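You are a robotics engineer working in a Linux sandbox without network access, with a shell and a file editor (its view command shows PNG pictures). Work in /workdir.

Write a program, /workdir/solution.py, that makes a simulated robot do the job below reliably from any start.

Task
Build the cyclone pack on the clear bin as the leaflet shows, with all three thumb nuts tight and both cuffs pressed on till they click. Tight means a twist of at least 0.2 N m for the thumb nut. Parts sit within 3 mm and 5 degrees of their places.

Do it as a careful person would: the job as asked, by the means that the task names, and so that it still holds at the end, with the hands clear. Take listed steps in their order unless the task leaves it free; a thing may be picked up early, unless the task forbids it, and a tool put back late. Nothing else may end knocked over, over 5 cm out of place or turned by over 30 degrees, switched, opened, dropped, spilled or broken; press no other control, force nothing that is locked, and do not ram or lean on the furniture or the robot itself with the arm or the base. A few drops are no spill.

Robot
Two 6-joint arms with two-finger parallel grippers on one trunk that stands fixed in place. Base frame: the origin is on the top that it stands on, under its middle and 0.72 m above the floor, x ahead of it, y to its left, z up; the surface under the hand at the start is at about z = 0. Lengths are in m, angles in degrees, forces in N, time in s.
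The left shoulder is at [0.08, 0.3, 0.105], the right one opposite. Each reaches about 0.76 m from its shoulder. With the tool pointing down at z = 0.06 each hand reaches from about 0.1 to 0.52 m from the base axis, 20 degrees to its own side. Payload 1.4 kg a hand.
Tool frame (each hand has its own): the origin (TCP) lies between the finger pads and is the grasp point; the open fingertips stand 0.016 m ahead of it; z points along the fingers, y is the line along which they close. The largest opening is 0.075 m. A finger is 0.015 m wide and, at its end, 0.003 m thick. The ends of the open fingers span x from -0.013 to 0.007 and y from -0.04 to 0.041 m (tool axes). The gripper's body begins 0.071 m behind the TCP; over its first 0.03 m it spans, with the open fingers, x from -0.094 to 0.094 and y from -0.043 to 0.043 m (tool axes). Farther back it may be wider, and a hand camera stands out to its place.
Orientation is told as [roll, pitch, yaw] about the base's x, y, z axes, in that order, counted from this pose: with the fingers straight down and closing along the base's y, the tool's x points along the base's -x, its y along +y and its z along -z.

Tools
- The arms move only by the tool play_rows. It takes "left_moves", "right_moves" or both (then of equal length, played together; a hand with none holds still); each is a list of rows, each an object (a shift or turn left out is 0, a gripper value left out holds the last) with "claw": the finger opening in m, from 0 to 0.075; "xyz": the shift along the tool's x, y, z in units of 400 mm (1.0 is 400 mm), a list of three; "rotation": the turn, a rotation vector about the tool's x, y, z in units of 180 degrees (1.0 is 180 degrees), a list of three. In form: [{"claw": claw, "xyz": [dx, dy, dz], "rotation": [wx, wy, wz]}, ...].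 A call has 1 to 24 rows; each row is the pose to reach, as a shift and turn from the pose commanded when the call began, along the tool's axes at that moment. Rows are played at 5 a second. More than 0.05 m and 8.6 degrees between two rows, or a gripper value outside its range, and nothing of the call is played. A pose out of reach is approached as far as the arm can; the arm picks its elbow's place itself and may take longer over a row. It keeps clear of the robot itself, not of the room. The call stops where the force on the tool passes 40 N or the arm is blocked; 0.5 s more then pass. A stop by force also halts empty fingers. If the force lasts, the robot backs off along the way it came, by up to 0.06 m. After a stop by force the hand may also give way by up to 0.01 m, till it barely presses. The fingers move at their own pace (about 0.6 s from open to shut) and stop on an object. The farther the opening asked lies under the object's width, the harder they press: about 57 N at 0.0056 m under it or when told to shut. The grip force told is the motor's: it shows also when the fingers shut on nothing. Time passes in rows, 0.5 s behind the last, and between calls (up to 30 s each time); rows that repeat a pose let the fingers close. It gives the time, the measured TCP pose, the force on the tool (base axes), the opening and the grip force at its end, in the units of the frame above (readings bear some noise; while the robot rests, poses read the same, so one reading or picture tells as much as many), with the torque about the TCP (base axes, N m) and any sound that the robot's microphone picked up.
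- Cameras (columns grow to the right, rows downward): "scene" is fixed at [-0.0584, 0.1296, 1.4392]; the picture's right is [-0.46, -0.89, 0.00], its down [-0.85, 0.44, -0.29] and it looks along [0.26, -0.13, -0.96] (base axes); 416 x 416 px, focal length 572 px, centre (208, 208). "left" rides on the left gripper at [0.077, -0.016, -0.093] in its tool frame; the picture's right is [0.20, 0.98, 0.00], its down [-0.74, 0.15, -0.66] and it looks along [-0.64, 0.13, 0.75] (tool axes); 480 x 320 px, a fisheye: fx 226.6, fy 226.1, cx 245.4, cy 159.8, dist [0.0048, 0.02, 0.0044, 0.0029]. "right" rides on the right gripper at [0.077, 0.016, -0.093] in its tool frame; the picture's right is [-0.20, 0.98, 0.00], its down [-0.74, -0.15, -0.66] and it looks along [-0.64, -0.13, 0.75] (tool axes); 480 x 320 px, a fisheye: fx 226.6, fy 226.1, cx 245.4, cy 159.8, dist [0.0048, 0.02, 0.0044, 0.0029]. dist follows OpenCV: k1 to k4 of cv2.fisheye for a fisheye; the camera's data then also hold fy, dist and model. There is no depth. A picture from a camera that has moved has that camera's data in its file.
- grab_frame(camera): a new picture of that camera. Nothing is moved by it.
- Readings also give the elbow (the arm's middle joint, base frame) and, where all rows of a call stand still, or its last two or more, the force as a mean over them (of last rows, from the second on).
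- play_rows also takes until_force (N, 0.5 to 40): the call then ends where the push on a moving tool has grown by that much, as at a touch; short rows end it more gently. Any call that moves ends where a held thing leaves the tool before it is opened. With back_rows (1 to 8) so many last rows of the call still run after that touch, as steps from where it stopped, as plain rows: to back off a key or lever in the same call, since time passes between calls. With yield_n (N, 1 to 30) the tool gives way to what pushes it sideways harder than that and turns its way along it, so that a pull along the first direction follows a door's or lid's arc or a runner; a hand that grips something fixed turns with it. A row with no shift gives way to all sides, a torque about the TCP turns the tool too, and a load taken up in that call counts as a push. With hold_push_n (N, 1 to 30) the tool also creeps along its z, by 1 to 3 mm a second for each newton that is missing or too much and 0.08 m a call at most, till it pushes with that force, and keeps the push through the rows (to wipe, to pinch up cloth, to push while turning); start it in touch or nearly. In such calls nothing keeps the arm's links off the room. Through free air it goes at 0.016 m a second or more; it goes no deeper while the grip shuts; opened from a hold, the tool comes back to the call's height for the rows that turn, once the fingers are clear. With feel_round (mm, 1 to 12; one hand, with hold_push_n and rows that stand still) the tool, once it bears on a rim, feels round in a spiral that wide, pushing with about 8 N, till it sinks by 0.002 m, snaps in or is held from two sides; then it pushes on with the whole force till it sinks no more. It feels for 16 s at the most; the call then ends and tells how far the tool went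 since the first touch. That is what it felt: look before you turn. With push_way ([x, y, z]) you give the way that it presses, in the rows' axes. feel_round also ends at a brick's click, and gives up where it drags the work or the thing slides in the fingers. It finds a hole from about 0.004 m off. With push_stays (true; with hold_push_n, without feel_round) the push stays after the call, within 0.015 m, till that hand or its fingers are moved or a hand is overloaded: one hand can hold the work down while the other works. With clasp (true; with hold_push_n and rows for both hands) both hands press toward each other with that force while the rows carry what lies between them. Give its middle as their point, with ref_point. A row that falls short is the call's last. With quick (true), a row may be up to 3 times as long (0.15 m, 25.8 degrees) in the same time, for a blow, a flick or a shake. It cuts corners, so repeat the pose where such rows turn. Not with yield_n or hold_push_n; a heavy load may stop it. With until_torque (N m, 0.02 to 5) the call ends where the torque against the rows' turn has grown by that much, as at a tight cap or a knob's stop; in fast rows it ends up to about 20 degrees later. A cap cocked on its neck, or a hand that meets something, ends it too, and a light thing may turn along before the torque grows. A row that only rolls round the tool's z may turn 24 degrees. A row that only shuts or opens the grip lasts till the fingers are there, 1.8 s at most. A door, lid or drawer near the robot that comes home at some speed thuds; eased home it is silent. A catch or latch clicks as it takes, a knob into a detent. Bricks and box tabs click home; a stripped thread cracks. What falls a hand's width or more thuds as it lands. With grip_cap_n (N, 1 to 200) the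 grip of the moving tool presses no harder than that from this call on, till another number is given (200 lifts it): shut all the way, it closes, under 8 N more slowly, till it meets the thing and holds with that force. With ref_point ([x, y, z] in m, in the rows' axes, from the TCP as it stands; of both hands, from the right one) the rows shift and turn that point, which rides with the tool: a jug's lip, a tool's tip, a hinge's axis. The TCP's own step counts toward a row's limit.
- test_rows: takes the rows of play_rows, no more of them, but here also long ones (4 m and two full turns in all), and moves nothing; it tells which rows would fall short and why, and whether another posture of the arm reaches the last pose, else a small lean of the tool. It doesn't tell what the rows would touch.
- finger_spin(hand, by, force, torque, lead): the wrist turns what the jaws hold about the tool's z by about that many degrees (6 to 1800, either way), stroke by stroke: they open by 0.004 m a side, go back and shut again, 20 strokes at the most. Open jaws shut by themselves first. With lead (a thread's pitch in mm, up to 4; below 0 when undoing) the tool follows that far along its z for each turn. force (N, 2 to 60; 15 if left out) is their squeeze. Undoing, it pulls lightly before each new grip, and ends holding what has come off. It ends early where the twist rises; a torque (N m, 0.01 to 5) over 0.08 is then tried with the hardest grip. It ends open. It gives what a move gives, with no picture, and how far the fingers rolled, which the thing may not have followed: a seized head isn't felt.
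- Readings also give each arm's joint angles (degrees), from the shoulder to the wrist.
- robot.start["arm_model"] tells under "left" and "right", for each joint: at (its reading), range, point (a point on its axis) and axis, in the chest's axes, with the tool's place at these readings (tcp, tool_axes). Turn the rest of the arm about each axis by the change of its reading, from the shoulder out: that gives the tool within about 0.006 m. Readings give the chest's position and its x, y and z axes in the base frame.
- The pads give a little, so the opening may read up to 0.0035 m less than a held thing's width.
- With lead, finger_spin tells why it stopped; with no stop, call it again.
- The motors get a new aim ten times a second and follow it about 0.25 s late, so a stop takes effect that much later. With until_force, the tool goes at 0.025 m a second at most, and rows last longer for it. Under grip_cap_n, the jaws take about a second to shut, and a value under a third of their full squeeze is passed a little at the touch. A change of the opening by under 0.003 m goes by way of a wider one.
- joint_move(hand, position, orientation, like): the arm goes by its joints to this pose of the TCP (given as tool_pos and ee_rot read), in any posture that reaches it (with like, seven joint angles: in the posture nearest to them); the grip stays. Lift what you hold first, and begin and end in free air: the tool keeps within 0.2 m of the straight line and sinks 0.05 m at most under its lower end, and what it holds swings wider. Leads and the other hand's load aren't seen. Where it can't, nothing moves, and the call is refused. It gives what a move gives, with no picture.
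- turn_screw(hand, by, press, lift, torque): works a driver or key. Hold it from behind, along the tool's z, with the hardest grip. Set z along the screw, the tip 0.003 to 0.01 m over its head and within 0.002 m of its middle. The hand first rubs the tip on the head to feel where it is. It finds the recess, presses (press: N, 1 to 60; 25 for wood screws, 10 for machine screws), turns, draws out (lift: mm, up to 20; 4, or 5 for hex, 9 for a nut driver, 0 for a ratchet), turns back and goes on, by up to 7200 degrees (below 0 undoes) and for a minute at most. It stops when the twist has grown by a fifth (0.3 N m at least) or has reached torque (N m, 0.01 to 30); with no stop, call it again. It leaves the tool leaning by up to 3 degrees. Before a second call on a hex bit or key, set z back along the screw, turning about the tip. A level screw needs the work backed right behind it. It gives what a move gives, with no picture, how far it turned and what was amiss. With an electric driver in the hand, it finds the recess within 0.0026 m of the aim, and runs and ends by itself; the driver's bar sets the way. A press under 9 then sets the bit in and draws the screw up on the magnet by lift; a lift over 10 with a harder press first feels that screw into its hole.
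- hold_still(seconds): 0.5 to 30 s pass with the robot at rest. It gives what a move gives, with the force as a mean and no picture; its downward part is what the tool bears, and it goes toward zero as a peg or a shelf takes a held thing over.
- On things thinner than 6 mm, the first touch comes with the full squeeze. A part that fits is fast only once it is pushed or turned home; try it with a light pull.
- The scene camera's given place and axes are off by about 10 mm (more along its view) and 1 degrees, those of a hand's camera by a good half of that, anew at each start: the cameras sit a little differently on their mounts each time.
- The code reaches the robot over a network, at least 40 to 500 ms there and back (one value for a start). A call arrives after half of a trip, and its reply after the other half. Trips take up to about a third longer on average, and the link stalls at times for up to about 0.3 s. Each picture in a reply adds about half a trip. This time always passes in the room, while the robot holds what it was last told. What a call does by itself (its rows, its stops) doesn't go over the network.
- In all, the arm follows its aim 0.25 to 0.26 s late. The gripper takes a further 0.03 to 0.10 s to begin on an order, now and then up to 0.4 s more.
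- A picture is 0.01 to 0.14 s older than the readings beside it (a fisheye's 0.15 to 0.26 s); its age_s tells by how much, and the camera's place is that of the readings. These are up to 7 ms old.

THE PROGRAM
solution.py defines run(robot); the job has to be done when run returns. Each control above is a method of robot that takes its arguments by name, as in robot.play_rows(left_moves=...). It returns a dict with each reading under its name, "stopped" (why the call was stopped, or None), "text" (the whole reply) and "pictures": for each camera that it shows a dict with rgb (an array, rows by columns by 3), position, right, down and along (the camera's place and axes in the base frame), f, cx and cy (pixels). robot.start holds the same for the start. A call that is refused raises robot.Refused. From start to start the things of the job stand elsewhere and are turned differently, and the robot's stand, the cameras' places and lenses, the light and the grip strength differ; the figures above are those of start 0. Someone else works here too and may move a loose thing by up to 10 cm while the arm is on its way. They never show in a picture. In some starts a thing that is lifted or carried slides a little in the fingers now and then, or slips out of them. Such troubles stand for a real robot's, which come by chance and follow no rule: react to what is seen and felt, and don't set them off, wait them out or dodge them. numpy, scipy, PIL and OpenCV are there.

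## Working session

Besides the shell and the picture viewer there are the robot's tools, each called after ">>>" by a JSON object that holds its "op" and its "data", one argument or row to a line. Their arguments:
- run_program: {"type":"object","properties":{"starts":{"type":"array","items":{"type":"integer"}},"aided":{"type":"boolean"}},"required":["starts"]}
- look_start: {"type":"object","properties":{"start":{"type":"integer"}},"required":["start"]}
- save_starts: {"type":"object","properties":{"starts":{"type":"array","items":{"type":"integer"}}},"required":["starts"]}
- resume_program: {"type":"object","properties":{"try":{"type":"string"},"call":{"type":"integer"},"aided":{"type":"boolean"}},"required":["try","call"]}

Start 0 reads:
time: 0.0
left_tool_pos: [0.396, 0.2965, 0.1174]
left_ee_rot: [-0.4, 0.9, 0.0]
left_force: [0.6, -0.1, -0.4]
left_moment: [0.02, -0.01, -0.04]
left_opening: 0.0748
left_gripper_force: 0.0
left_joint angles: [0.4, 25.1, 0.0, 75.8, 80.1, 89.6, 0.3]
left_elbow: [0.1949, 0.2974, 0.3446]
right_tool_pos: [0.397, -0.2965, 0.1219]
right_ee_rot: [0.4, 1.3, 0.0]
right_force: [0.0, 0.2, 0.5]
right_moment: [0.03, -0.04, -0.01]
right_opening: 0.0749
right_gripper_force: 0.0
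right_joint angles: [0.4, 25.8, 0.0, 73.7, 81.8, 89.6, 0.3]
right_elbow: [0.1965, -0.2967, 0.3411]
chest position: [-0.0, 0.0001, 0.1049]
chest axes: [[1.0, 0.0, 0.0], [0.0, 1.0, 0.0], [0.0, 0.0, 1.0]]
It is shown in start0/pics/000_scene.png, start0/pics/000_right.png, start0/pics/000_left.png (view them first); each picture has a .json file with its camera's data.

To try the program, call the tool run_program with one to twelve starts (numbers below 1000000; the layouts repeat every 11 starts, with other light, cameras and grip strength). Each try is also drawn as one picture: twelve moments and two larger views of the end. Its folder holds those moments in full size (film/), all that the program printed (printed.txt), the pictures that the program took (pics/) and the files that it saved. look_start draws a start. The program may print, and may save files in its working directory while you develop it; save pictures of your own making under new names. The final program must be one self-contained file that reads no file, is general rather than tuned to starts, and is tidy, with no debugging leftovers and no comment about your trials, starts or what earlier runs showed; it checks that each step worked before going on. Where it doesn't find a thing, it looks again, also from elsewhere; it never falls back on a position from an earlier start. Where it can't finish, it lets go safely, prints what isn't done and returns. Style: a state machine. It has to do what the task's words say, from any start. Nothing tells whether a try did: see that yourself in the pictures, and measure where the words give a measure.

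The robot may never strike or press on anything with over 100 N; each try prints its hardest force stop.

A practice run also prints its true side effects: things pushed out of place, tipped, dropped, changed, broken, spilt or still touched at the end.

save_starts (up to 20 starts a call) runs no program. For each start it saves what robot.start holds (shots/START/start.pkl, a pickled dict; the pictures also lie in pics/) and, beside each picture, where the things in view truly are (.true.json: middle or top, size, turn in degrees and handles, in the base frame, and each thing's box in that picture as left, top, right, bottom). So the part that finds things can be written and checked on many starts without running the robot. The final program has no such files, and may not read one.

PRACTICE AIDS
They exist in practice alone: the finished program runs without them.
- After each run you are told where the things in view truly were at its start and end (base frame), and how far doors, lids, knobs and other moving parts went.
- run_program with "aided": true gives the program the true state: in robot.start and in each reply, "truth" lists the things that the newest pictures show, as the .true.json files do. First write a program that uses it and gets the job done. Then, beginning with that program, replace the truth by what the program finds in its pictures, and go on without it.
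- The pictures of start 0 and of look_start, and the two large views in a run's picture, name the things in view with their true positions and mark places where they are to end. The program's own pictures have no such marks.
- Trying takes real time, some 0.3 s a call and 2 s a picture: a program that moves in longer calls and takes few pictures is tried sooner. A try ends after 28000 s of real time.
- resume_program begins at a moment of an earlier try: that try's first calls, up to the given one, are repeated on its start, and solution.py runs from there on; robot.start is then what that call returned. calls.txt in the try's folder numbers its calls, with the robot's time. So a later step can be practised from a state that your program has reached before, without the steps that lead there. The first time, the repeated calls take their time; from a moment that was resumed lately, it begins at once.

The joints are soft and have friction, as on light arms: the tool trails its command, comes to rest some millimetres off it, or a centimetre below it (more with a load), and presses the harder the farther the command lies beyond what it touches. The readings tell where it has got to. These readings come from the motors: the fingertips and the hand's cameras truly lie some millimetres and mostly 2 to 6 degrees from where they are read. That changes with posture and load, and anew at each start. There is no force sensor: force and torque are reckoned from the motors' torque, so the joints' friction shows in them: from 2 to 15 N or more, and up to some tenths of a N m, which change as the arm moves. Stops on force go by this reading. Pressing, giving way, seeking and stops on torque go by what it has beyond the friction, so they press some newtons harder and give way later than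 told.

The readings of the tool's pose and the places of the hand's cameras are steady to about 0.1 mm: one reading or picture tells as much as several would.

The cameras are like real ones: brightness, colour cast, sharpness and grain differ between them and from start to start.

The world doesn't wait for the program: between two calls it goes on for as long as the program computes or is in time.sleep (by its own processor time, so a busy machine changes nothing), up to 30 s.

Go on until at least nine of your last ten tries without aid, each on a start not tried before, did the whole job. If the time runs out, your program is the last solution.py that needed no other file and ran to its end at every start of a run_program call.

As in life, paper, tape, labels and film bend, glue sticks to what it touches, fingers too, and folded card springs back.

```bash
cd /workdir; ls -laR . | head -50; cat start0/pics/*.json; nproc; free -g; python3 -c "import cv2, numpy, scipy; print(cv2.__version__, numpy.__version__, scipy.__version__)"; pip list 2>/dev/null
```

```text
.:
total 16
drwxr-xr-x  4 agent agent 4096 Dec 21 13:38 .
drwxr-xr-x 22 root  root  4096 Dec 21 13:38 ..
drwxr-xr-x  2 agent agent 4096 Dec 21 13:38 pics
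drwxr-xr-x  3 agent agent 4096 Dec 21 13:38 start0

./pics:
total 8
drwxr-xr-x 2 agent agent 4096 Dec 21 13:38 .
drwxr-xr-x 4 agent agent 4096 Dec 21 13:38 ..

./start0:
total 12
drwxr-xr-x 3 agent agent 4096 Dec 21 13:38 .
drwxr-xr-x 4 agent agent 4096 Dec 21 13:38 ..
drwxr-xr-x 2 agent agent 4096 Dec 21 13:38 pics

./start0/pics:
total 740
drwxr-xr-x 2 agent agent   4096 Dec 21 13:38 .
drwxr-xr-x 3 agent agent   4096 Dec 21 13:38 ..
-rw-r--r-- 1 agent agent    269 Jan  1  1970 000_left.json
-rw-r--r-- 1 agent agent 207790 Jan  1  1970 000_left.png
-rw-r--r-- 1 agent agent    270 Jan  1  1970 000_right.json
-rw-r--r-- 1 agent agent 218947 Jan  1  1970 000_right.png
-rw-r--r-- 1 agent agent    199 Jan  1  1970 000_scene.json
-rw-r--r-- 1 agent agent 306176 Jan  1  1970 000_scene.png
{"position": [0.3201, 0.2807, 0.2124], "right": [-0.2022, 0.9793, -0.0019], "down": [0.749, 0.156, 0.644], "along": [0.6309, 0.1287, -0.7651], "f": 226.6, "cx": 245.4, "cy": 159.8, "fy": 226.1, "dist": [0.0048, 0.02, 0.0044, 0.0029], "model": "fisheye", "age_s": 0.201}{"position": [0.3221, -0.2814, 0.2166], "right": [0.202, 0.9794, 0.0024], "down": [0.7535, -0.157, 0.6384], "along": [0.6256, -0.1272, -0.7697], "f": 226.6, "cx": 245.4, "cy": 159.8, "fy": 226.1, "dist": [0.0048, 0.02, 0.0044, 0.0029], "model": "fisheye", "age_s": 0.18}{"position": [-0.0584, 0.1296, 1.4392], "right": [-0.4565, -0.8897, 0.0], "down": [-0.8512, 0.4367, -0.2911], "along": [0.259, -0.1329, -0.9567], "f": 571.5, "cx": 208.0, "cy": 208.0, "age_s": 0.078}2
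               total        used        free      shared  buff/cache   available
Mem:               3           0           3           0           0           3
Swap:              0           0           0
4.12.0 2.3.5 1.16.1
```

View /workdir/start0/pics/000_scene.png

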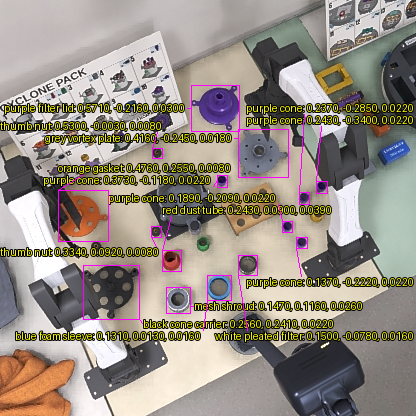

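View /workdir/start0/pics/000_right.png

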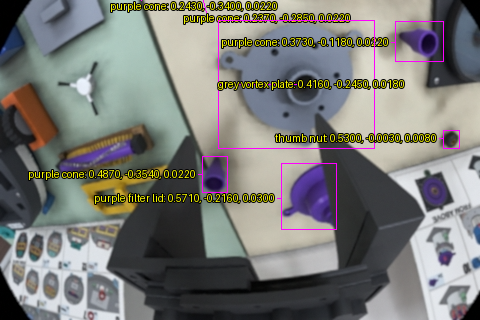

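View /workdir/start0/pics/000_left.png

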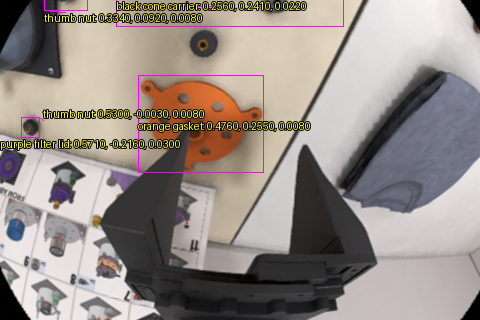

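>>> {"op": "save_starts", "data": {
  "starts": [0,1,2,3,4,5,6,7,8,9,10]
}}

```text
shots/0: start.pkl, pics/000_scene.true.json, pics/000_right.true.json, pics/000_left.true.json
shots/1: start.pkl, pics/000_scene.true.json, pics/000_right.true.json, pics/000_left.true.json
shots/2: start.pkl, pics/000_scene.true.json, pics/000_right.true.json, pics/000_left.true.json
shots/3: start.pkl, pics/000_scene.true.json, pics/000_right.true.json, pics/000_left.true.json
shots/4: start.pkl, pics/000_scene.true.json, pics/000_right.true.json, pics/000_left.true.json
shots/5: start.pkl, pics/000_scene.true.json, pics/000_right.true.json, pics/000_left.true.json
shots/6: start.pkl, pics/000_scene.true.json, pics/000_right.true.json, pics/000_left.true.json
shots/7: start.pkl, pics/000_scene.true.json, pics/000_right.true.json, pics/000_left.true.json
shots/8: start.pkl, pics/000_scene.true.json, pics/000_right.true.json, pics/000_left.true.json
shots/9: start.pkl, pics/000_scene.true.json, pics/000_right.true.json, pics/000_left.true.json
shots/10: start.pkl, pics/000_scene.true.json, pics/000_right.true.json, pics/000_left.true.json
```

```bash
cd /workdir; ls -la shots/0 shots/0/pics; cat shots/0/pics/000_scene.true.json; python3 -c "
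import pickle
s=pickle.load(open('shots/0/start.pkl','rb'))
for k,v in s.items():
    if k=='pictures':
        for c,p in v.items(): print(c,{a:(b.shape if hasattr(b,'shape') else b) for a,b in p.items()})
    else: print(k,':',v)
"
```

```text
shots/0:
total 1424
drwxr-xr-x  3 agent agent    4096 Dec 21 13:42 .
drwxr-xr-x 13 agent agent    4096 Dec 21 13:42 ..
drwxr-xr-x  2 agent agent    4096 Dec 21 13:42 pics
-rw-r--r--  1 agent agent 1445566 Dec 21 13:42 start.pkl

shots/0/pics:
total 724
drwxr-xr-x 2 agent agent   4096 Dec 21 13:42 .
drwxr-xr-x 3 agent agent   4096 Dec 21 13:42 ..
-rw-r--r-- 1 agent agent    269 Jan  1  1970 000_left.json
-rw-r--r-- 1 agent agent 201681 Jan  1  1970 000_left.png
-rw-r--r-- 1 agent agent   2468 Jan  1  1970 000_left.true.json
-rw-r--r-- 1 agent agent    270 Jan  1  1970 000_right.json
-rw-r--r-- 1 agent agent 208996 Jan  1  1970 000_right.png
-rw-r--r-- 1 agent agent   2531 Jan  1  1970 000_right.true.json
-rw-r--r-- 1 agent agent    199 Jan  1  1970 000_scene.json
-rw-r--r-- 1 agent agent 289342 Jan  1  1970 000_scene.png
-rw-r--r-- 1 agent agent   2762 Jan  1  1970 000_scene.true.json
{"time_s": 0.0, "things": [{"name": "red dust tube", "centre": [0.243, 0.09, 0.039], "size": [0.048, 0.048, 0.078], "yaw": -56.0, "tilt": 0, "foot_top_z": [0.0, 0.078], "box": [162, 250, 181, 271]}, {"name": "mesh shroud", "centre": [0.147, 0.116, 0.026], "size": [0.056, 0.056, 0.052], "yaw": 93.0, "tilt": 0, "foot_top_z": [0.0, 0.052], "box": [166, 287, 190, 313]}, {"name": "black cone carrier", "centre": [0.256, 0.241, 0.022], "size": [0.138, 0.135, 0.043], "yaw": -174.0, "tilt": 0, "foot_top_z": [0.0, 0.043], "box": [83, 265, 139, 319]}, {"name": "purple cone", "centre": [0.373, -0.118, 0.022], "size": [0.026, 0.026, 0.044], "yaw": 17.0, "tilt":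 0, "foot_top_z": [0.0, 0.044], "box": [217, 175, 227, 187]}, {"name": "purple cone", "centre": [0.137, -0.222, 0.022], "size": [0.026, 0.026, 0.044], "yaw": 64.0, "tilt": 0, "foot_top_z": [0.0, 0.044], "box": [296, 237, 307, 248]}, {"name": "purple cone", "centre": [0.243, -0.34, 0.022], "size": [0.026, 0.026, 0.044], "yaw": 123.0, "tilt": 0, "foot_top_z": [0.0, 0.044], "box": [316, 181, 327, 193]}, {"name": "purple cone", "centre": [0.189, -0.209, 0.022], "size": [0.026, 0.026, 0.044], "yaw": 9.0, "tilt": 0, "foot_top_z": [0.0, 0.044], "box": [282, 221, 292, 232]}, {"name": "purple cone", "centre": [0.237, -0.285, 0.022], "size": [0.026, 0.026, 0.044], "yaw": 178.0, "tilt": 0, "foot_top_z": [0.0, 0.044], "box": [299, 192, 309, 204]}, {"name": "purple cone", "centre": [0.487, -0.354, 0.022], "size": [0.026, 0.026, 0.044], "yaw": -19.0, "tilt": 0, "foot_top_z": [0.0, 0.044]}, {"name": "orange gasket", "centre": [0.476, 0.255, 0.008], "size": [0.138, 0.135, 0.015], "yaw": -90.0, "tilt": 0, "foot_top_z": [0.0, 0.015], "box": [58, 190, 108, 241]}, {"name": "grey vortex plate", "centre": [0.416, -0.245, 0.018], "size": [0.138, 0.135, 0.036], "yaw": -90.0, "tilt": 0, "foot_top_z": [0.0, 0.036], "box": [238, 129, 288, 177]}, {"name": "white pleated filter", "centre": [0.15, -0.078, 0.016], "size": [0.045, 0.043, 0.032], "yaw": 153.0, "tilt": 0, "foot_top_z": [0.0, 0.032], "box": [238, 255, 257, 275]}, {"name": "blue foam sleeve", "centre": [0.131, 0.013, 0.016], "size": [0.058, 0.055, 0.031], "yaw": 73.0, "tilt": 0, "foot_top_z": [0.0, 0.031], "box": [207, 275, 231, 300]}, {"name": "purple filter lid", "centre": [0.571, -0.216, 0.03], "size": [0.138, 0.134, 0.06], "yaw": 86.0, "tilt": 0, "foot_top_z": [0.0, 0.06], "box": [191, 85, 239, 131]}, {"name": "thumb nut", "centre": [0.334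, 0.092, 0.008], "size": [0.026, 0.026, 0.015], "yaw": 107.0, "tilt": 0, "foot_top_z": [0.0, 0.015], "box": [151, 226, 161, 237]}, {"name": "thumb nut", "centre": [0.53, -0.003, 0.008], "size": [0.026, 0.026, 0.015], "yaw": -124.0, "tilt": 0, "foot_top_z": [0.0, 0.015], "box": [152, 148, 162, 158]}]}stopped : None
text : time: 0.0
left_tool_pos: [0.396, 0.2965, 0.1174]
left_ee_rot: [-0.4, 0.9, 0.0]
left_force: [0.6, -0.1, -0.4]
left_moment: [0.02, -0.01, -0.04]
left_opening: 0.0748
left_gripper_force: 0.0
left_joint angles: [0.4, 25.1, 0.0, 75.8, 80.1, 89.6, 0.3]
left_elbow: [0.1949, 0.2974, 0.3446]
right_tool_pos: [0.397, -0.2965, 0.1219]
right_ee_rot: [0.4, 1.3, 0.0]
right_force: [0.0, 0.2, 0.5]
right_moment: [0.03, -0.04, -0.01]
right_opening: 0.0749
right_gripper_force: 0.0
right_joint angles: [0.4, 25.8, 0.0, 73.7, 81.8, 89.6, 0.3]
right_elbow: [0.1965, -0.2967, 0.3411]
chest position: [-0.0, 0.0001, 0.1049]
chest axes: [[1.0, 0.0, 0.0], [0.0, 1.0, 0.0], [0.0, 0.0, 1.0]]
time : 0.0
left_tool_pos : [0.396, 0.2965, 0.1174]
left_ee_rot : [-0.4, 0.9, 0.0]
left_force : [0.6, -0.1, -0.4]
left_moment : [0.02, -0.01, -0.04]
left_opening : 0.0748
left_gripper_force : 0.0
left_joint angles : [0.4, 25.1, 0.0, 75.8, 80.1, 89.6, 0.3]
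left_elbow : [0.1949, 0.2974, 0.3446]
right_tool_pos : [0.397, -0.2965, 0.1219]
right_ee_rot : [0.4, 1.3, 0.0]
right_force : [0.0, 0.2, 0.5]
right_moment : [0.03, -0.04, -0.01]
right_opening : 0.0749
right_gripper_force : 0.0
right_joint angles : [0.4, 25.8, 0.0, 73.7, 81.8, 89.6, 0.3]
right_elbow : [0.1965, -0.2967, 0.3411]
chest position : [-0.0, 0.0001, 0.1049]
chest axes : [[1.0, 0.0, 0.0], [0.0, 1.0, 0.0], [0.0, 0.0, 1.0]]
scene {'position': (3,), 'right': (3,), 'down': (3,), 'along': (3,), 'f': 571.5, 'cx': 208.0, 'cy': 208.0, 'age_s': 0.078, 'rgb': (416, 416, 3)}
right {'position': (3,), 'right': (3,), 'down': (3,), 'along': (3,), 'f': 226.6, 'cx': 245.4, 'cy': 159.8, 'fy': 226.1, 'dist': (4,), 'model': 'fisheye', 'age_s': 0.18, 'rgb': (320, 480, 3)}
left {'position': (3,), 'right': (3,), 'down': (3,), 'along': (3,), 'f': 226.6, 'cx': 245.4, 'cy': 159.8, 'fy': 226.1, 'dist': (4,), 'model': 'fisheye', 'age_s': 0.201, 'rgb': (320, 480, 3)}
arm_model : {'left': {'at': [0.39, 25.1, 0.0, 75.76, 80.06, 89.64, 0.35], 'range': [[-148.0, 173.0], [-88.0, 118.0], [0.0, 0.0], [2.0, 175.0], [-88.0, 88.0], [2.0, 178.0], [-118.0, 118.0]], 'point': [[0.06, 0.3, -0.0409], [0.08, 0.2998, 0.0], [0.08, 0.2998, 0.0], [0.192, 0.2991, 0.2391], [0.4439, 0.2974, 0.2519], [0.4822, 0.2971, 0.1772], [0.4421, 0.2972, 0.1426]], 'axis': [[0.0, 0.0, -1.0], [0.0068, 1.0, 0.0], [0.0, 0.0, 0.0], [0.0068, 1.0, 0.0], [0.0068, 1.0, 0.0], [0.9998, -0.0068, -0.0161], [0.0161, 0.0061, 0.9999]], 'slides': [False, False, False, False, False, False, False], 'tcp': [0.396, 0.2964, 0.0123], 'tool_axes': [[-0.9999, 0.0008, 0.0161], [0.0007, 1.0, -0.0061], [-0.0161, -0.0061, -0.9999]]}, 'right': {'at': [0.37, 25.84, 0.0, 73.72, 81.77, 89.64, 0.33], 'range': [[-148.0, 173.0], [-88.0, 118.0], [0.0, 0.0], [2.0, 175.0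], [-88.0, 88.0], [2.0, 178.0], [-118.0, 118.0]], 'point': [[0.06, -0.3, -0.0409], [0.08, -0.2998, 0.0], [0.08, -0.2998, 0.0], [0.1951, -0.2991, 0.2376], [0.4466, -0.2975, 0.2561], [0.4844, -0.2973, 0.1812], [0.4441, -0.2973, 0.1469]], 'axis': [[0.0, 0.0, 1.0], [-0.0064, 1.0, 0.0], [0.0, 0.0, 0.0], [-0.0064, 1.0, 0.0], [-0.0064, 1.0, 0.0], [-0.9997, -0.0064, 0.0232], [-0.0232, 0.0062, -0.9997]], 'slides': [False, False, False, False, False, False, False], 'tcp': [0.3971, -0.2965, 0.0169], 'tool_axes': [[-0.9997, -0.0007, 0.0232], [-0.0005, 1.0, 0.0062], [-0.0232, 0.0062, -0.9997]]}}
```

```bash
cd /workdir; mkdir -p v; python3 -c "
import cv2, numpy as np
im=cv2.imread('shots/0/pics/000_scene.png')
cv2.imwrite('v/a.png',cv2.resize(im,None,fx=3,fy=3,interpolation=cv2.INTER_CUBIC))
ims=[cv2.resize(cv2.imread(f'shots/{i}/pics/000_scene.png'),None,fx=1.2,fy=1.2,interpolation=cv2.INTER_CUBIC) for i in range(11)]
ims.append(ims[0]*0)
cv2.imwrite('v/b.png',np.vstack([np.hstack(ims[i*4:i*4+4]) for i in range(3)]))
"
```

```text
(no output)
```

View /workdir/v/a.png

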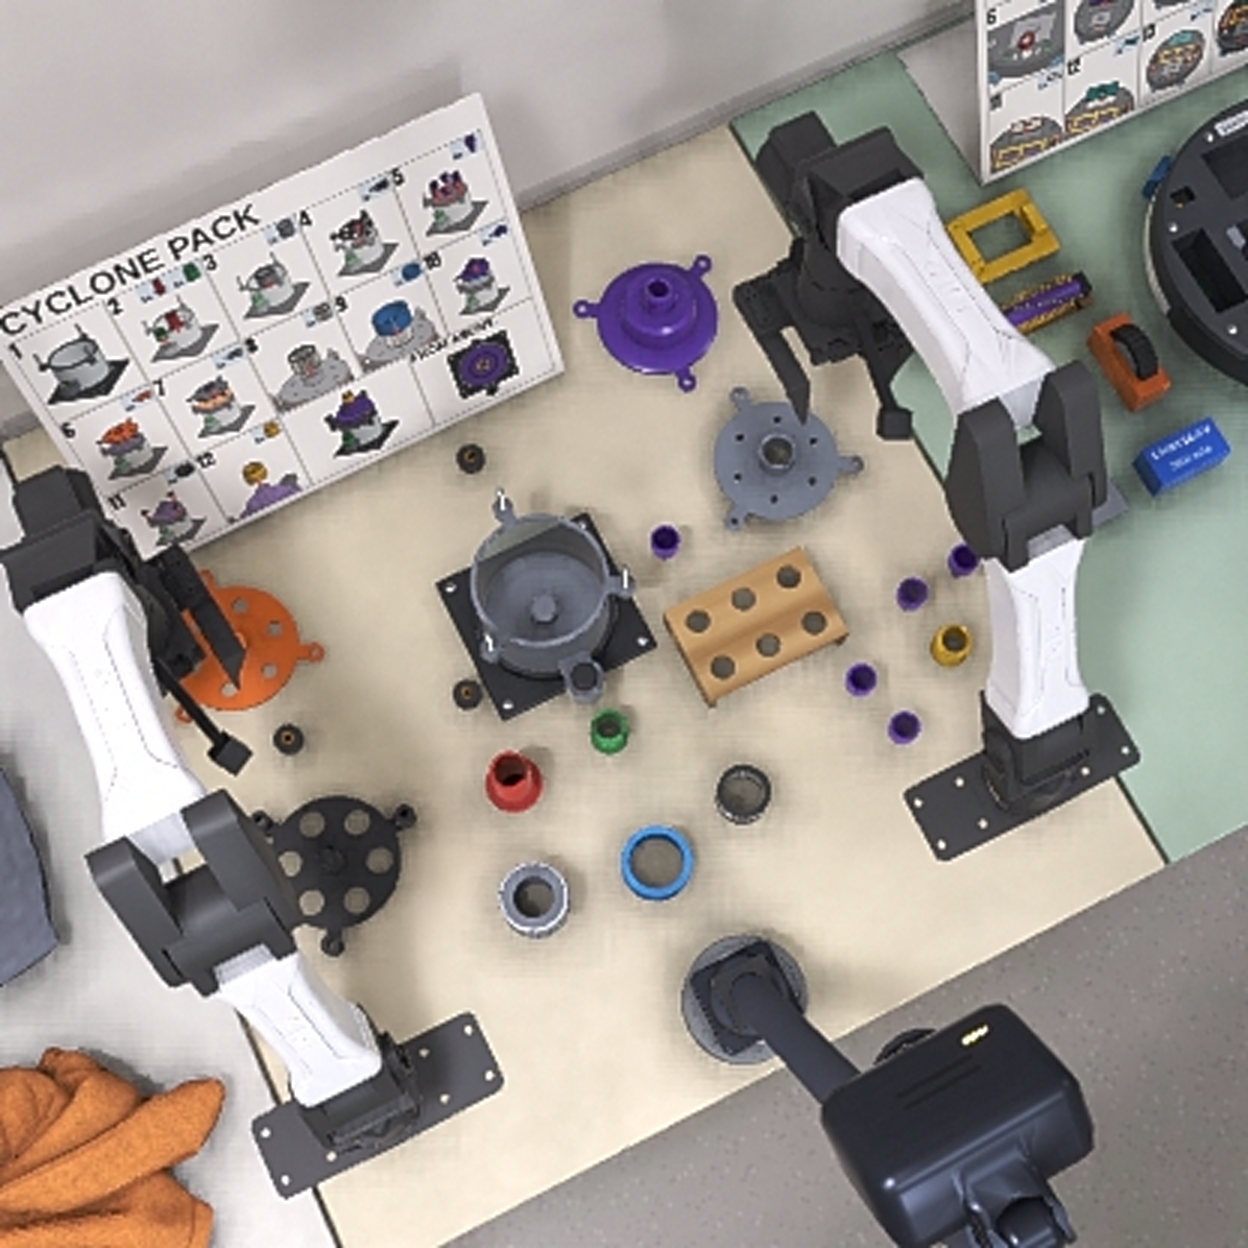

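View /workdir/v/b.png

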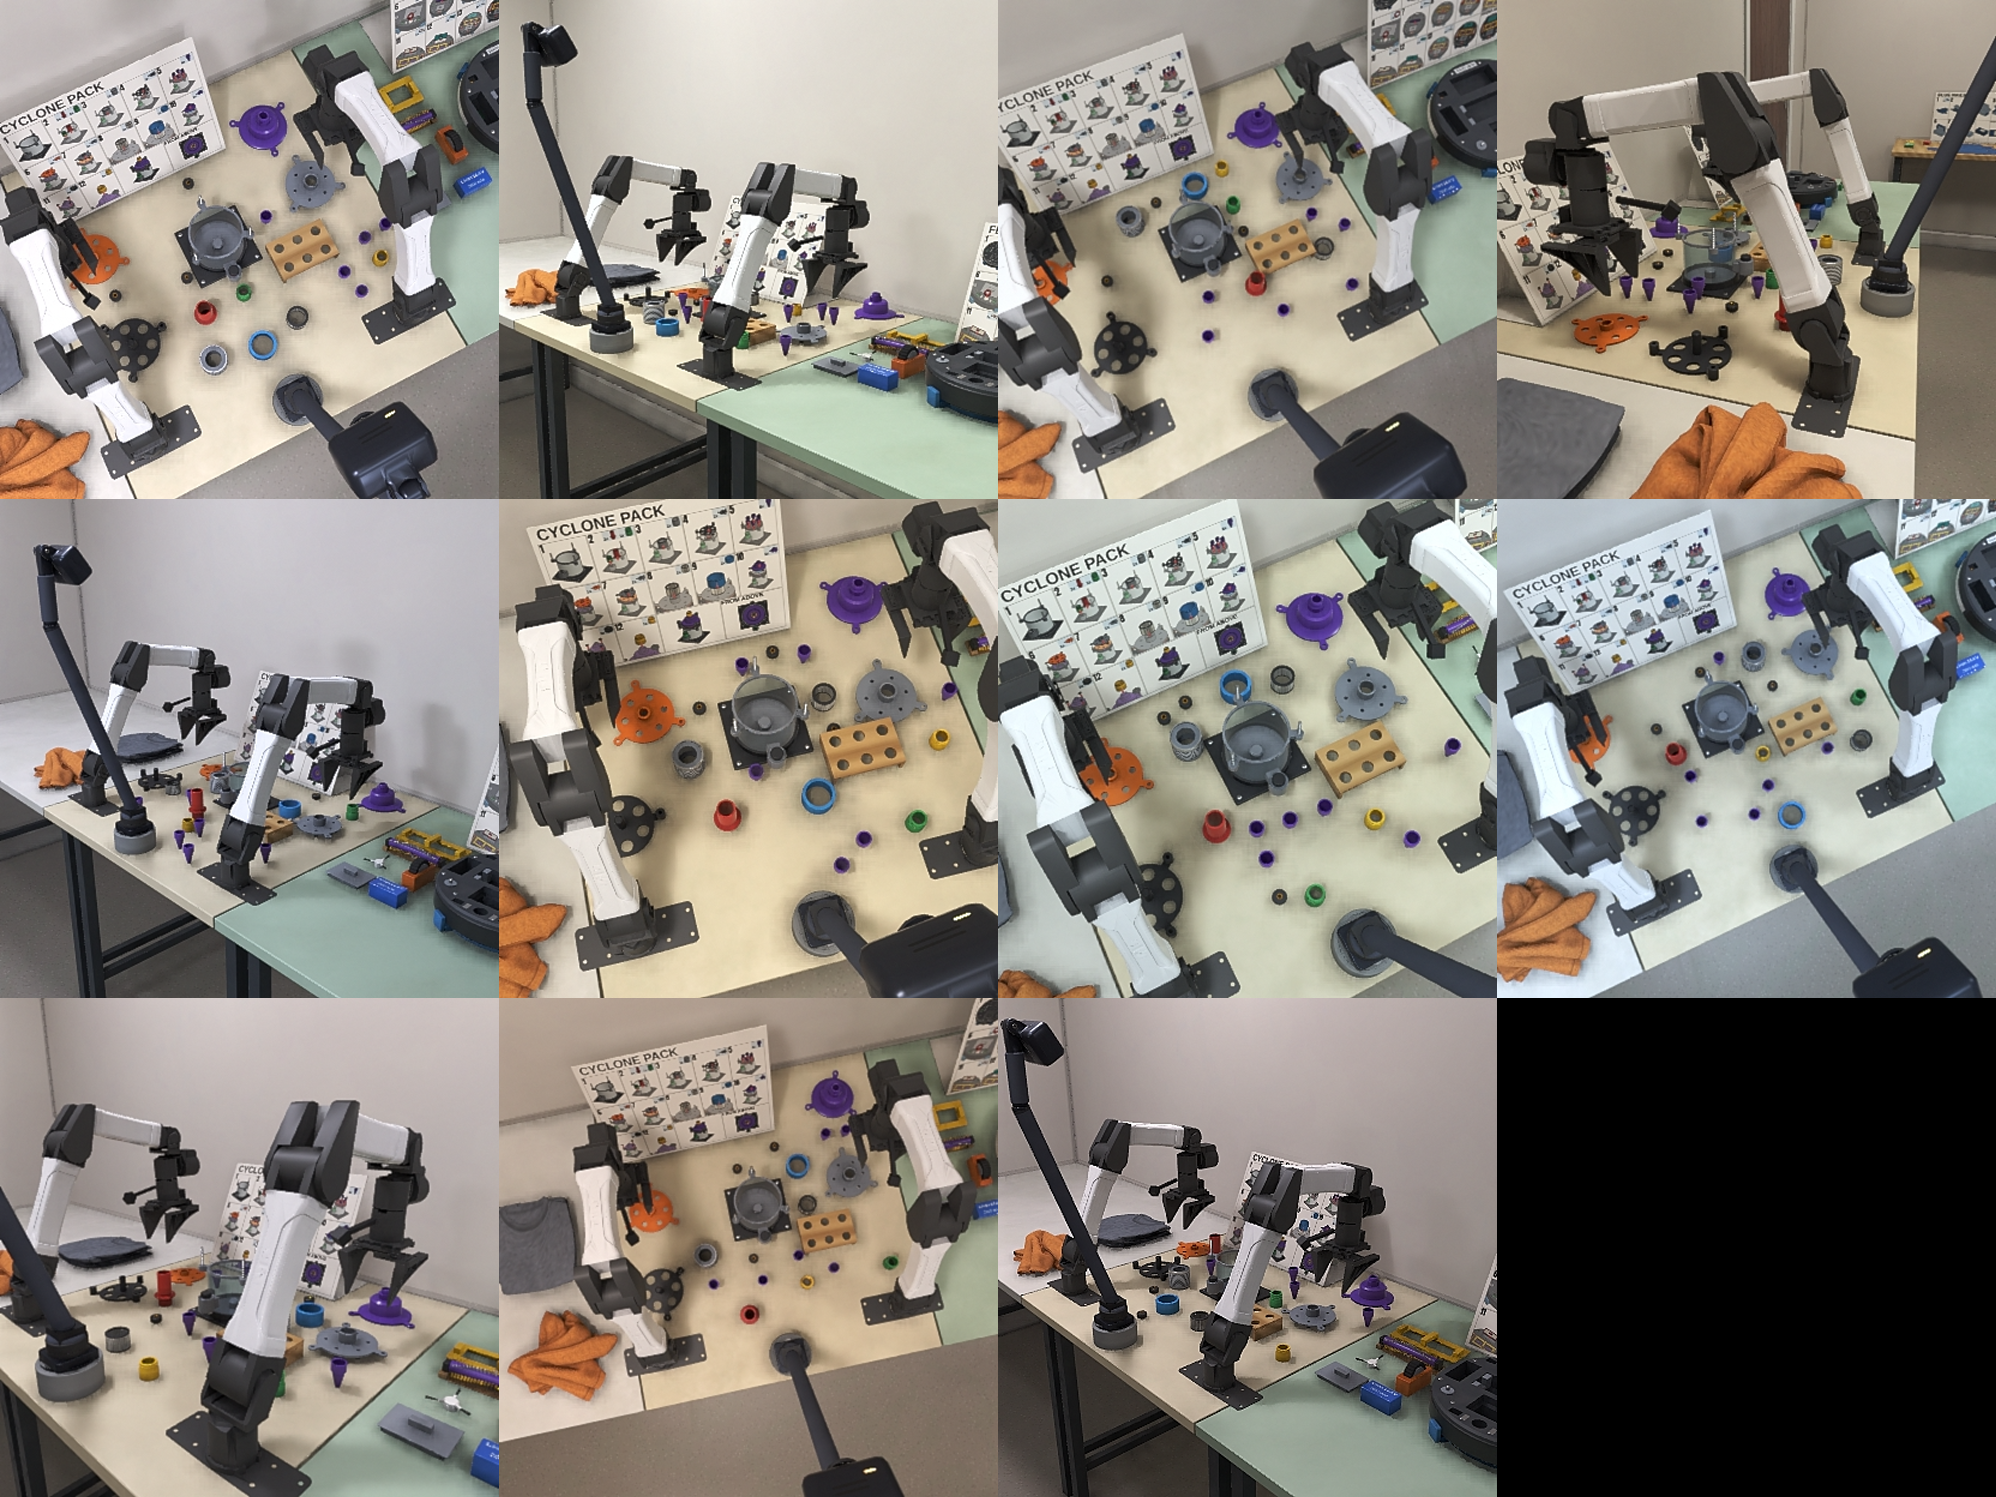

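```bash
cd /workdir; python3 -c "
import json
for i in range(11):
    seen={}
    for c in ['scene','left','right']:
        for t in json.load(open(f'shots/{i}/pics/000_{c}.true.json'))['things']:
            seen[(t['name'],tuple(t['centre']) if 'centre' in t else None)]=t
    print('START',i, len(seen))
    print('  '+'; '.join(f\"{k[0].split()[-1]} {k[1][0]:.3f},{k[1][1]:.3f} y{seen[k]['yaw']:.0f}\" for k in sorted(seen)))
"; cat shots/0/pics/000_left.true.json | head -c 2600
```

```text
START 0 16
  carrier 0.256,0.241 y-174; sleeve 0.131,0.013 y73; plate 0.416,-0.245 y-90; shroud 0.147,0.116 y93; gasket 0.476,0.255 y-90; cone 0.137,-0.222 y64; cone 0.189,-0.209 y9; cone 0.237,-0.285 y178; cone 0.243,-0.340 y123; cone 0.373,-0.118 y17; cone 0.487,-0.354 y-19; lid 0.571,-0.216 y86; tube 0.243,0.090 y-56; nut 0.334,0.092 y107; nut 0.530,-0.003 y-124; filter 0.150,-0.078 y153
START 1 16
  carrier 0.318,0.277 y-90; sleeve 0.158,-0.005 y-45; plate 0.379,-0.266 y-88; shroud 0.196,0.100 y84; gasket 0.474,0.263 y-91; cone 0.245,-0.319 y25; cone 0.249,0.028 y-55; cone 0.330,0.147 y-44; cone 0.442,-0.149 y79; cone 0.508,-0.246 y-80; cone 0.519,-0.199 y-142; lid 0.674,-0.255 y-38; tube 0.259,-0.048 y137; nut 0.268,0.113 y-50; nut 0.382,0.146 y36; filter 0.504,0.052 y94
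START 2 16
  carrier 0.219,0.235 y145; sleeve 0.500,-0.046 y-135; plate 0.426,-0.277 y-92; shroud 0.475,0.122 y90; gasket 0.431,0.342 y-169; cone 0.132,-0.254 y113; cone 0.144,-0.095 y-68; cone 0.161,0.070 y-155; cone 0.237,0.035 y166; cone 0.261,-0.308 y111; cone 0.315,-0.253 y170; lid 0.590,-0.239 y-7; tube 0.220,-0.069 y-139; nut 0.351,-0.101 y53; nut 0.502,0.052 y-93; filter 0.235,-0.244 y26
START 3 16
  carrier 0.289,0.282 y-76; sleeve 0.401,-0.139 y-107; plate 0.435,-0.264 y-90; shroud 0.128,-0.087 y125; gasket 0.474,0.253 y-95; cone 0.192,-0.218 y-130; cone 0.248,0.046 y-156; cone 0.350,0.147 y44; cone 0.359,0.087 y16; cone 0.450,0.123 y-42; cone 0.499,0.126 y-86; lid 0.623,-0.277 y-23; tube 0.162,0.144 y137; nut 0.278,0.115 y106; nut 0.514,-0.032 y-17; filter 0.308,-0.273 y-43
START 4 16
  carrier 0.278,0.324 y1; sleeve 0.400,-0.128 y-168; plate 0.398,-0.246 y-89; shroud 0.370,0.128 y-69; gasket 0.465,0.263 y-3; cone 0.041,-0.159 y-43; cone 0.069,-0.087 y117; cone 0.111,0.154 y-33; cone 0.143,-0.070 y92; cone 0.170,-0.278 y25; cone 0.246,0.100 y137; lid 0.631,-0.265 y179; tube 0.210,0.024 y-12; nut 0.495,0.055 y126; nut 0.526,-0.108 y-15; filter 0.265,0.210 y-138
START 5 16
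  carrier 0.260,0.296 y-58; sleeve 0.212,-0.055 y-127; plate 0.382,-0.235 y-94; shroud 0.333,0.150 y-91; gasket 0.462,0.213 y-86; cone 0.081,-0.055 y-167; cone 0.114,-0.104 y-161; cone 0.276,0.041 y177; cone 0.342,-0.341 y120; cone 0.487,-0.107 y-117; cone 0.489,0.013 y10; lid 0.598,-0.256 y-165; tube 0.212,0.108 y66; nut 0.330,-0.120 y-120; nut 0.517,-0.054 y103; filter 0.396,-0.119 y-94
START 6 16
  carrier 0.213,0.271 y98; sleeve 0.506,-0.025 y-151; plate 0.398,-0.235 y-99; shroud 0.441,0.103 y28; gasket 0.463,0.246 y-100; cone 0.107,-0.152 y47; cone 0.185,0.076 y14; cone 0.218,-0.305 y176; cone 0.220,-0.052 y-159; cone 0.227,0.011 y-126; cone 0.238,0.067 y-53; lid 0.587,-0.247 y-163; tube 0.272,0.125 y-179; nut 0.126,0.082 y-76; nut 0.523,0.070 y79; filter 0.480,-0.110 y-93
START 7 16
  carrier 0.260,0.253 y-174; sleeve 0.104,-0.046 y56; plate 0.416,-0.262 y95; shroud 0.471,-0.123 y-9; gasket 0.459,0.294 y-160; cone 0.139,0.028 y-161; cone 0.172,0.137 y-143; cone 0.183,-0.025 y-155; cone 0.204,-0.180 y89; cone 0.271,0.120 y-52; cone 0.497,-0.048 y169; lid 0.601,-0.271 y-90; tube 0.332,0.130 y93; nut 0.393,-0.136 y-142; nut 0.493,0.003 y-130; filter 0.191,-0.263 y24
START 8 16
  carrier 0.270,0.267 y171; sleeve 0.443,-0.147 y-83; plate 0.398,-0.272 y-178; shroud 0.364,-0.121 y-91; gasket 0.460,0.263 y-90; cone 0.193,-0.114 y167; cone 0.236,-0.008 y-139; cone 0.279,-0.316 y123; cone 0.447,0.135 y82; cone 0.514,-0.036 y-61; cone 0.516,0.095 y62; lid 0.580,-0.255 y163; tube 0.296,0.146 y73; nut 0.225,0.084 y141; nut 0.398,0.109 y-178; filter 0.115,0.050 y45
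START 9 16
  carrier 0.207,0.280 y94; sleeve 0.457,-0.123 y-81; plate 0.416,-0.245 y-90; shroud 0.276,0.152 y149; gasket 0.420,0.280 y25; cone 0.181,-0.149 y50; cone 0.188,0.027 y10; cone 0.203,0.146 y-7; cone 0.228,-0.071 y174; cone 0.518,-0.261 y-175; cone 0.520,-0.209 y84; lid 0.637,-0.262 y-110; tube 0.113,0.075 y95; nut 0.248,0.037 y-127; nut 0.486,0.029 y-9; filter 0.353,-0.125 y161
START 10 16
  carrier 0.318,0.267 y-85; sleeve 0.178,0.044 y118; plate 0.417,-0.236 y-90; shroud 0.287,0.142 y161; gasket 0.479,0.335 y0; cone 0.395,0.141 y-92; cone 0.461,-0.120 y136; cone 0.481,-0.344 y-4; cone 0.528,-0.050 y-138; lid 0.607,-0.243 y41; tube 0.474,0.218 y-118; nut 0.106,0.051 y101; nut 0.209,0.150 y-146; nut 0.484,0.053 y162; filter 0.182,-0.081 y99; cuff 0.227,-0.316 y-8
{"time_s": 0.0, "things": [{"name": "red dust tube", "centre": [0.243, 0.09, 0.039], "size": [0.048, 0.048, 0.078], "yaw": -56.0, "tilt": 0, "foot_top_z": [0.0, 0.078]}, {"name": "mesh shroud", "centre": [0.147, 0.116, 0.026], "size": [0.056, 0.056, 0.052], "yaw": 93.0, "tilt": 0, "foot_top_z": [0.0, 0.052]}, {"name": "black cone carrier", "centre": [0.256, 0.241, 0.022], "size": [0.138, 0.135, 0.043], "yaw": -174.0, "tilt": 0, "foot_top_z": [0.0, 0.043], "box": [116, -107, 343, 26]}, {"name": "purple cone", "centre": [0.373, -0.118, 0.022], "size": [0.026, 0.026, 0.044], "yaw": 17.0, "tilt": 0, "foot_top_z": [0.0, 0.044]}, {"name": "purple cone", "centre": [0.137, -0.222, 0.022], "size": [0.026, 0.026, 0.044], "yaw": 64.0, "tilt": 0, "foot_top_z": [0.0, 0.044]}, {"name": "purple cone", "centre": [0.243, -0.34, 0.022], "size": [0.026, 0.026, 0.044], "yaw": 123.0, "tilt": 0, "foot_top_z": [0.0, 0.044]}, {"name": "purple cone", "centre": [0.189, -0.209, 0.022], "size": [0.026, 0.026, 0.044], "yaw": 9.0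, "tilt": 0, "foot_top_z": [0.0, 0.044]}, {"name": "purple cone", "centre": [0.237, -0.285, 0.022], "size": [0.026, 0.026, 0.044], "yaw": 178.0, "tilt": 0, "foot_top_z": [0.0, 0.044]}, {"name": "purple cone", "centre": [0.487, -0.354, 0.022], "size": [0.026, 0.026, 0.044], "yaw": -19.0, "tilt": 0, "foot_top_z": [0.0, 0.044]}, {"name": "orange gasket", "centre": [0.476, 0.255, 0.008], "size": [0.138, 0.135, 0.015], "yaw": -90.0, "tilt": 0, "foot_top_z": [0.0, 0.015], "box": [138, 75, 263, 172]}, {"name": "grey vortex plate", "centre": [0.416, -0.245, 0.018], "size": [0.138, 0.135, 0.036], "yaw": -90.0, "tilt": 0, "foot_top_z": [0.0, 0.036]}, {"name": "white pleated filter", "centre": [0.15, -0.078, 0.016], "size": [0.045, 0.043, 0.032], "yaw": 153.0, "tilt": 0, "foot_top_z": [0.0, 0.032]}, {"name": "blue foam sleeve", "centre": [0.131, 0.013, 0.016], "size": [0.058, 0.055, 0.031], "yaw": 73.0, "tilt": 0, "foot_top_z": [0.0, 0.031]}, {"name": "purple filter lid", "centre": [0.571, -0.216, 0.03], "size": [0.138, 0.134, 0.06], "yaw": 86.0, "tilt": 0, "foot_top_z": [0.0, 0.06], "box": [-26, 114, -8, 149]}, {"name": "thumb nut", "centre": [0.334, 0.092, 0.008], "size": [0.026, 0.026, 0.015], "yaw": 107.0, "tilt": 0, "foot_top_z": [0.0, 0.015], "box": [44, -34, 87, 10]}, {"name": "thumb nut", "centre": [0.53, -0.003, 0.008], "size": [0.026, 0.026, 0.015], "yaw": -124.0, "tilt": 0, "foot_top_z": [0.0, 0.015], "box": [21, 117, 39, 137]}]}
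```

>>> {"op": "look_start", "data": {
  "start": 5
}}

```text
time: 0.0
left_tool_pos: [0.3969, 0.297, 0.1191]
left_ee_rot: [-0.2, 0.8, 0.1]
left_force: [-0.3, -0.3, 0.2]
left_moment: [-0.01, 0.01, 0.01]
left_opening: 0.0749
left_gripper_force: 0.0
left_joint angles: [0.3, 25.2, 0.0, 75.1, 80.4, 89.8, 0.5]
left_elbow: [0.1912, 0.2978, 0.3441]
right_tool_pos: [0.3962, -0.2968, 0.1242]
right_ee_rot: [0.2, 1.2, 0.0]
right_force: [-0.2, 0.9, 0.7]
right_moment: [0.0, 0.03, -0.03]
right_opening: 0.0751
right_gripper_force: 0.0
right_joint angles: [0.4, 25.5, 0.0, 73.6, 82.1, 89.8, 0.4]
right_elbow: [0.1952, -0.299, 0.3457]
chest position: [-0.0001, -0.0001, 0.105]
chest axes: [[1.0, 0.0, 0.0], [0.0, 1.0, 0.0], [0.0, 0.0, 1.0]]
pictures: runs/002_start5/pics/000_scene.png, runs/002_start5/pics/000_right.png, runs/002_start5/pics/000_left.png
```

View /workdir/runs/002_start5/pics/000_scene.png

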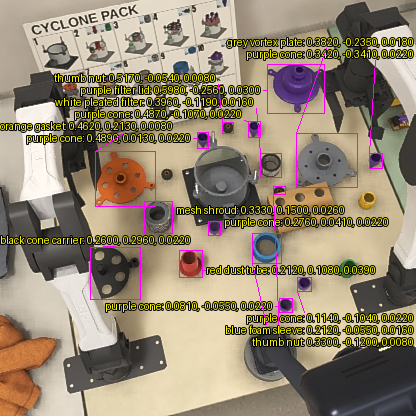

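```bash
cd /workdir; python3 -c "
import cv2, numpy as np
im=cv2.imread('shots/5/pics/000_scene.png')
cv2.imwrite('v/a.png',cv2.resize(im[0:150,20:260],None,fx=6,fy=6,interpolation=cv2.INTER_CUBIC))
im=cv2.imread('shots/3/pics/000_scene.png')
cv2.imwrite('v/b.png',cv2.resize(im[150:330,50:330],None,fx=5,fy=5,interpolation=cv2.INTER_CUBIC))
"; grep -o '"name": "[^"]*cuff"[^}]*' shots/10/pics/000_scene.true.json
```

```text
"name": "yellow outlet cuff", "centre": [0.227, -0.316, 0.014], "size": [0.033, 0.033, 0.028], "yaw": -8.0, "tilt": 0, "foot_top_z": [0.0, 0.028], "box": [231, 288, 244, 304]
```

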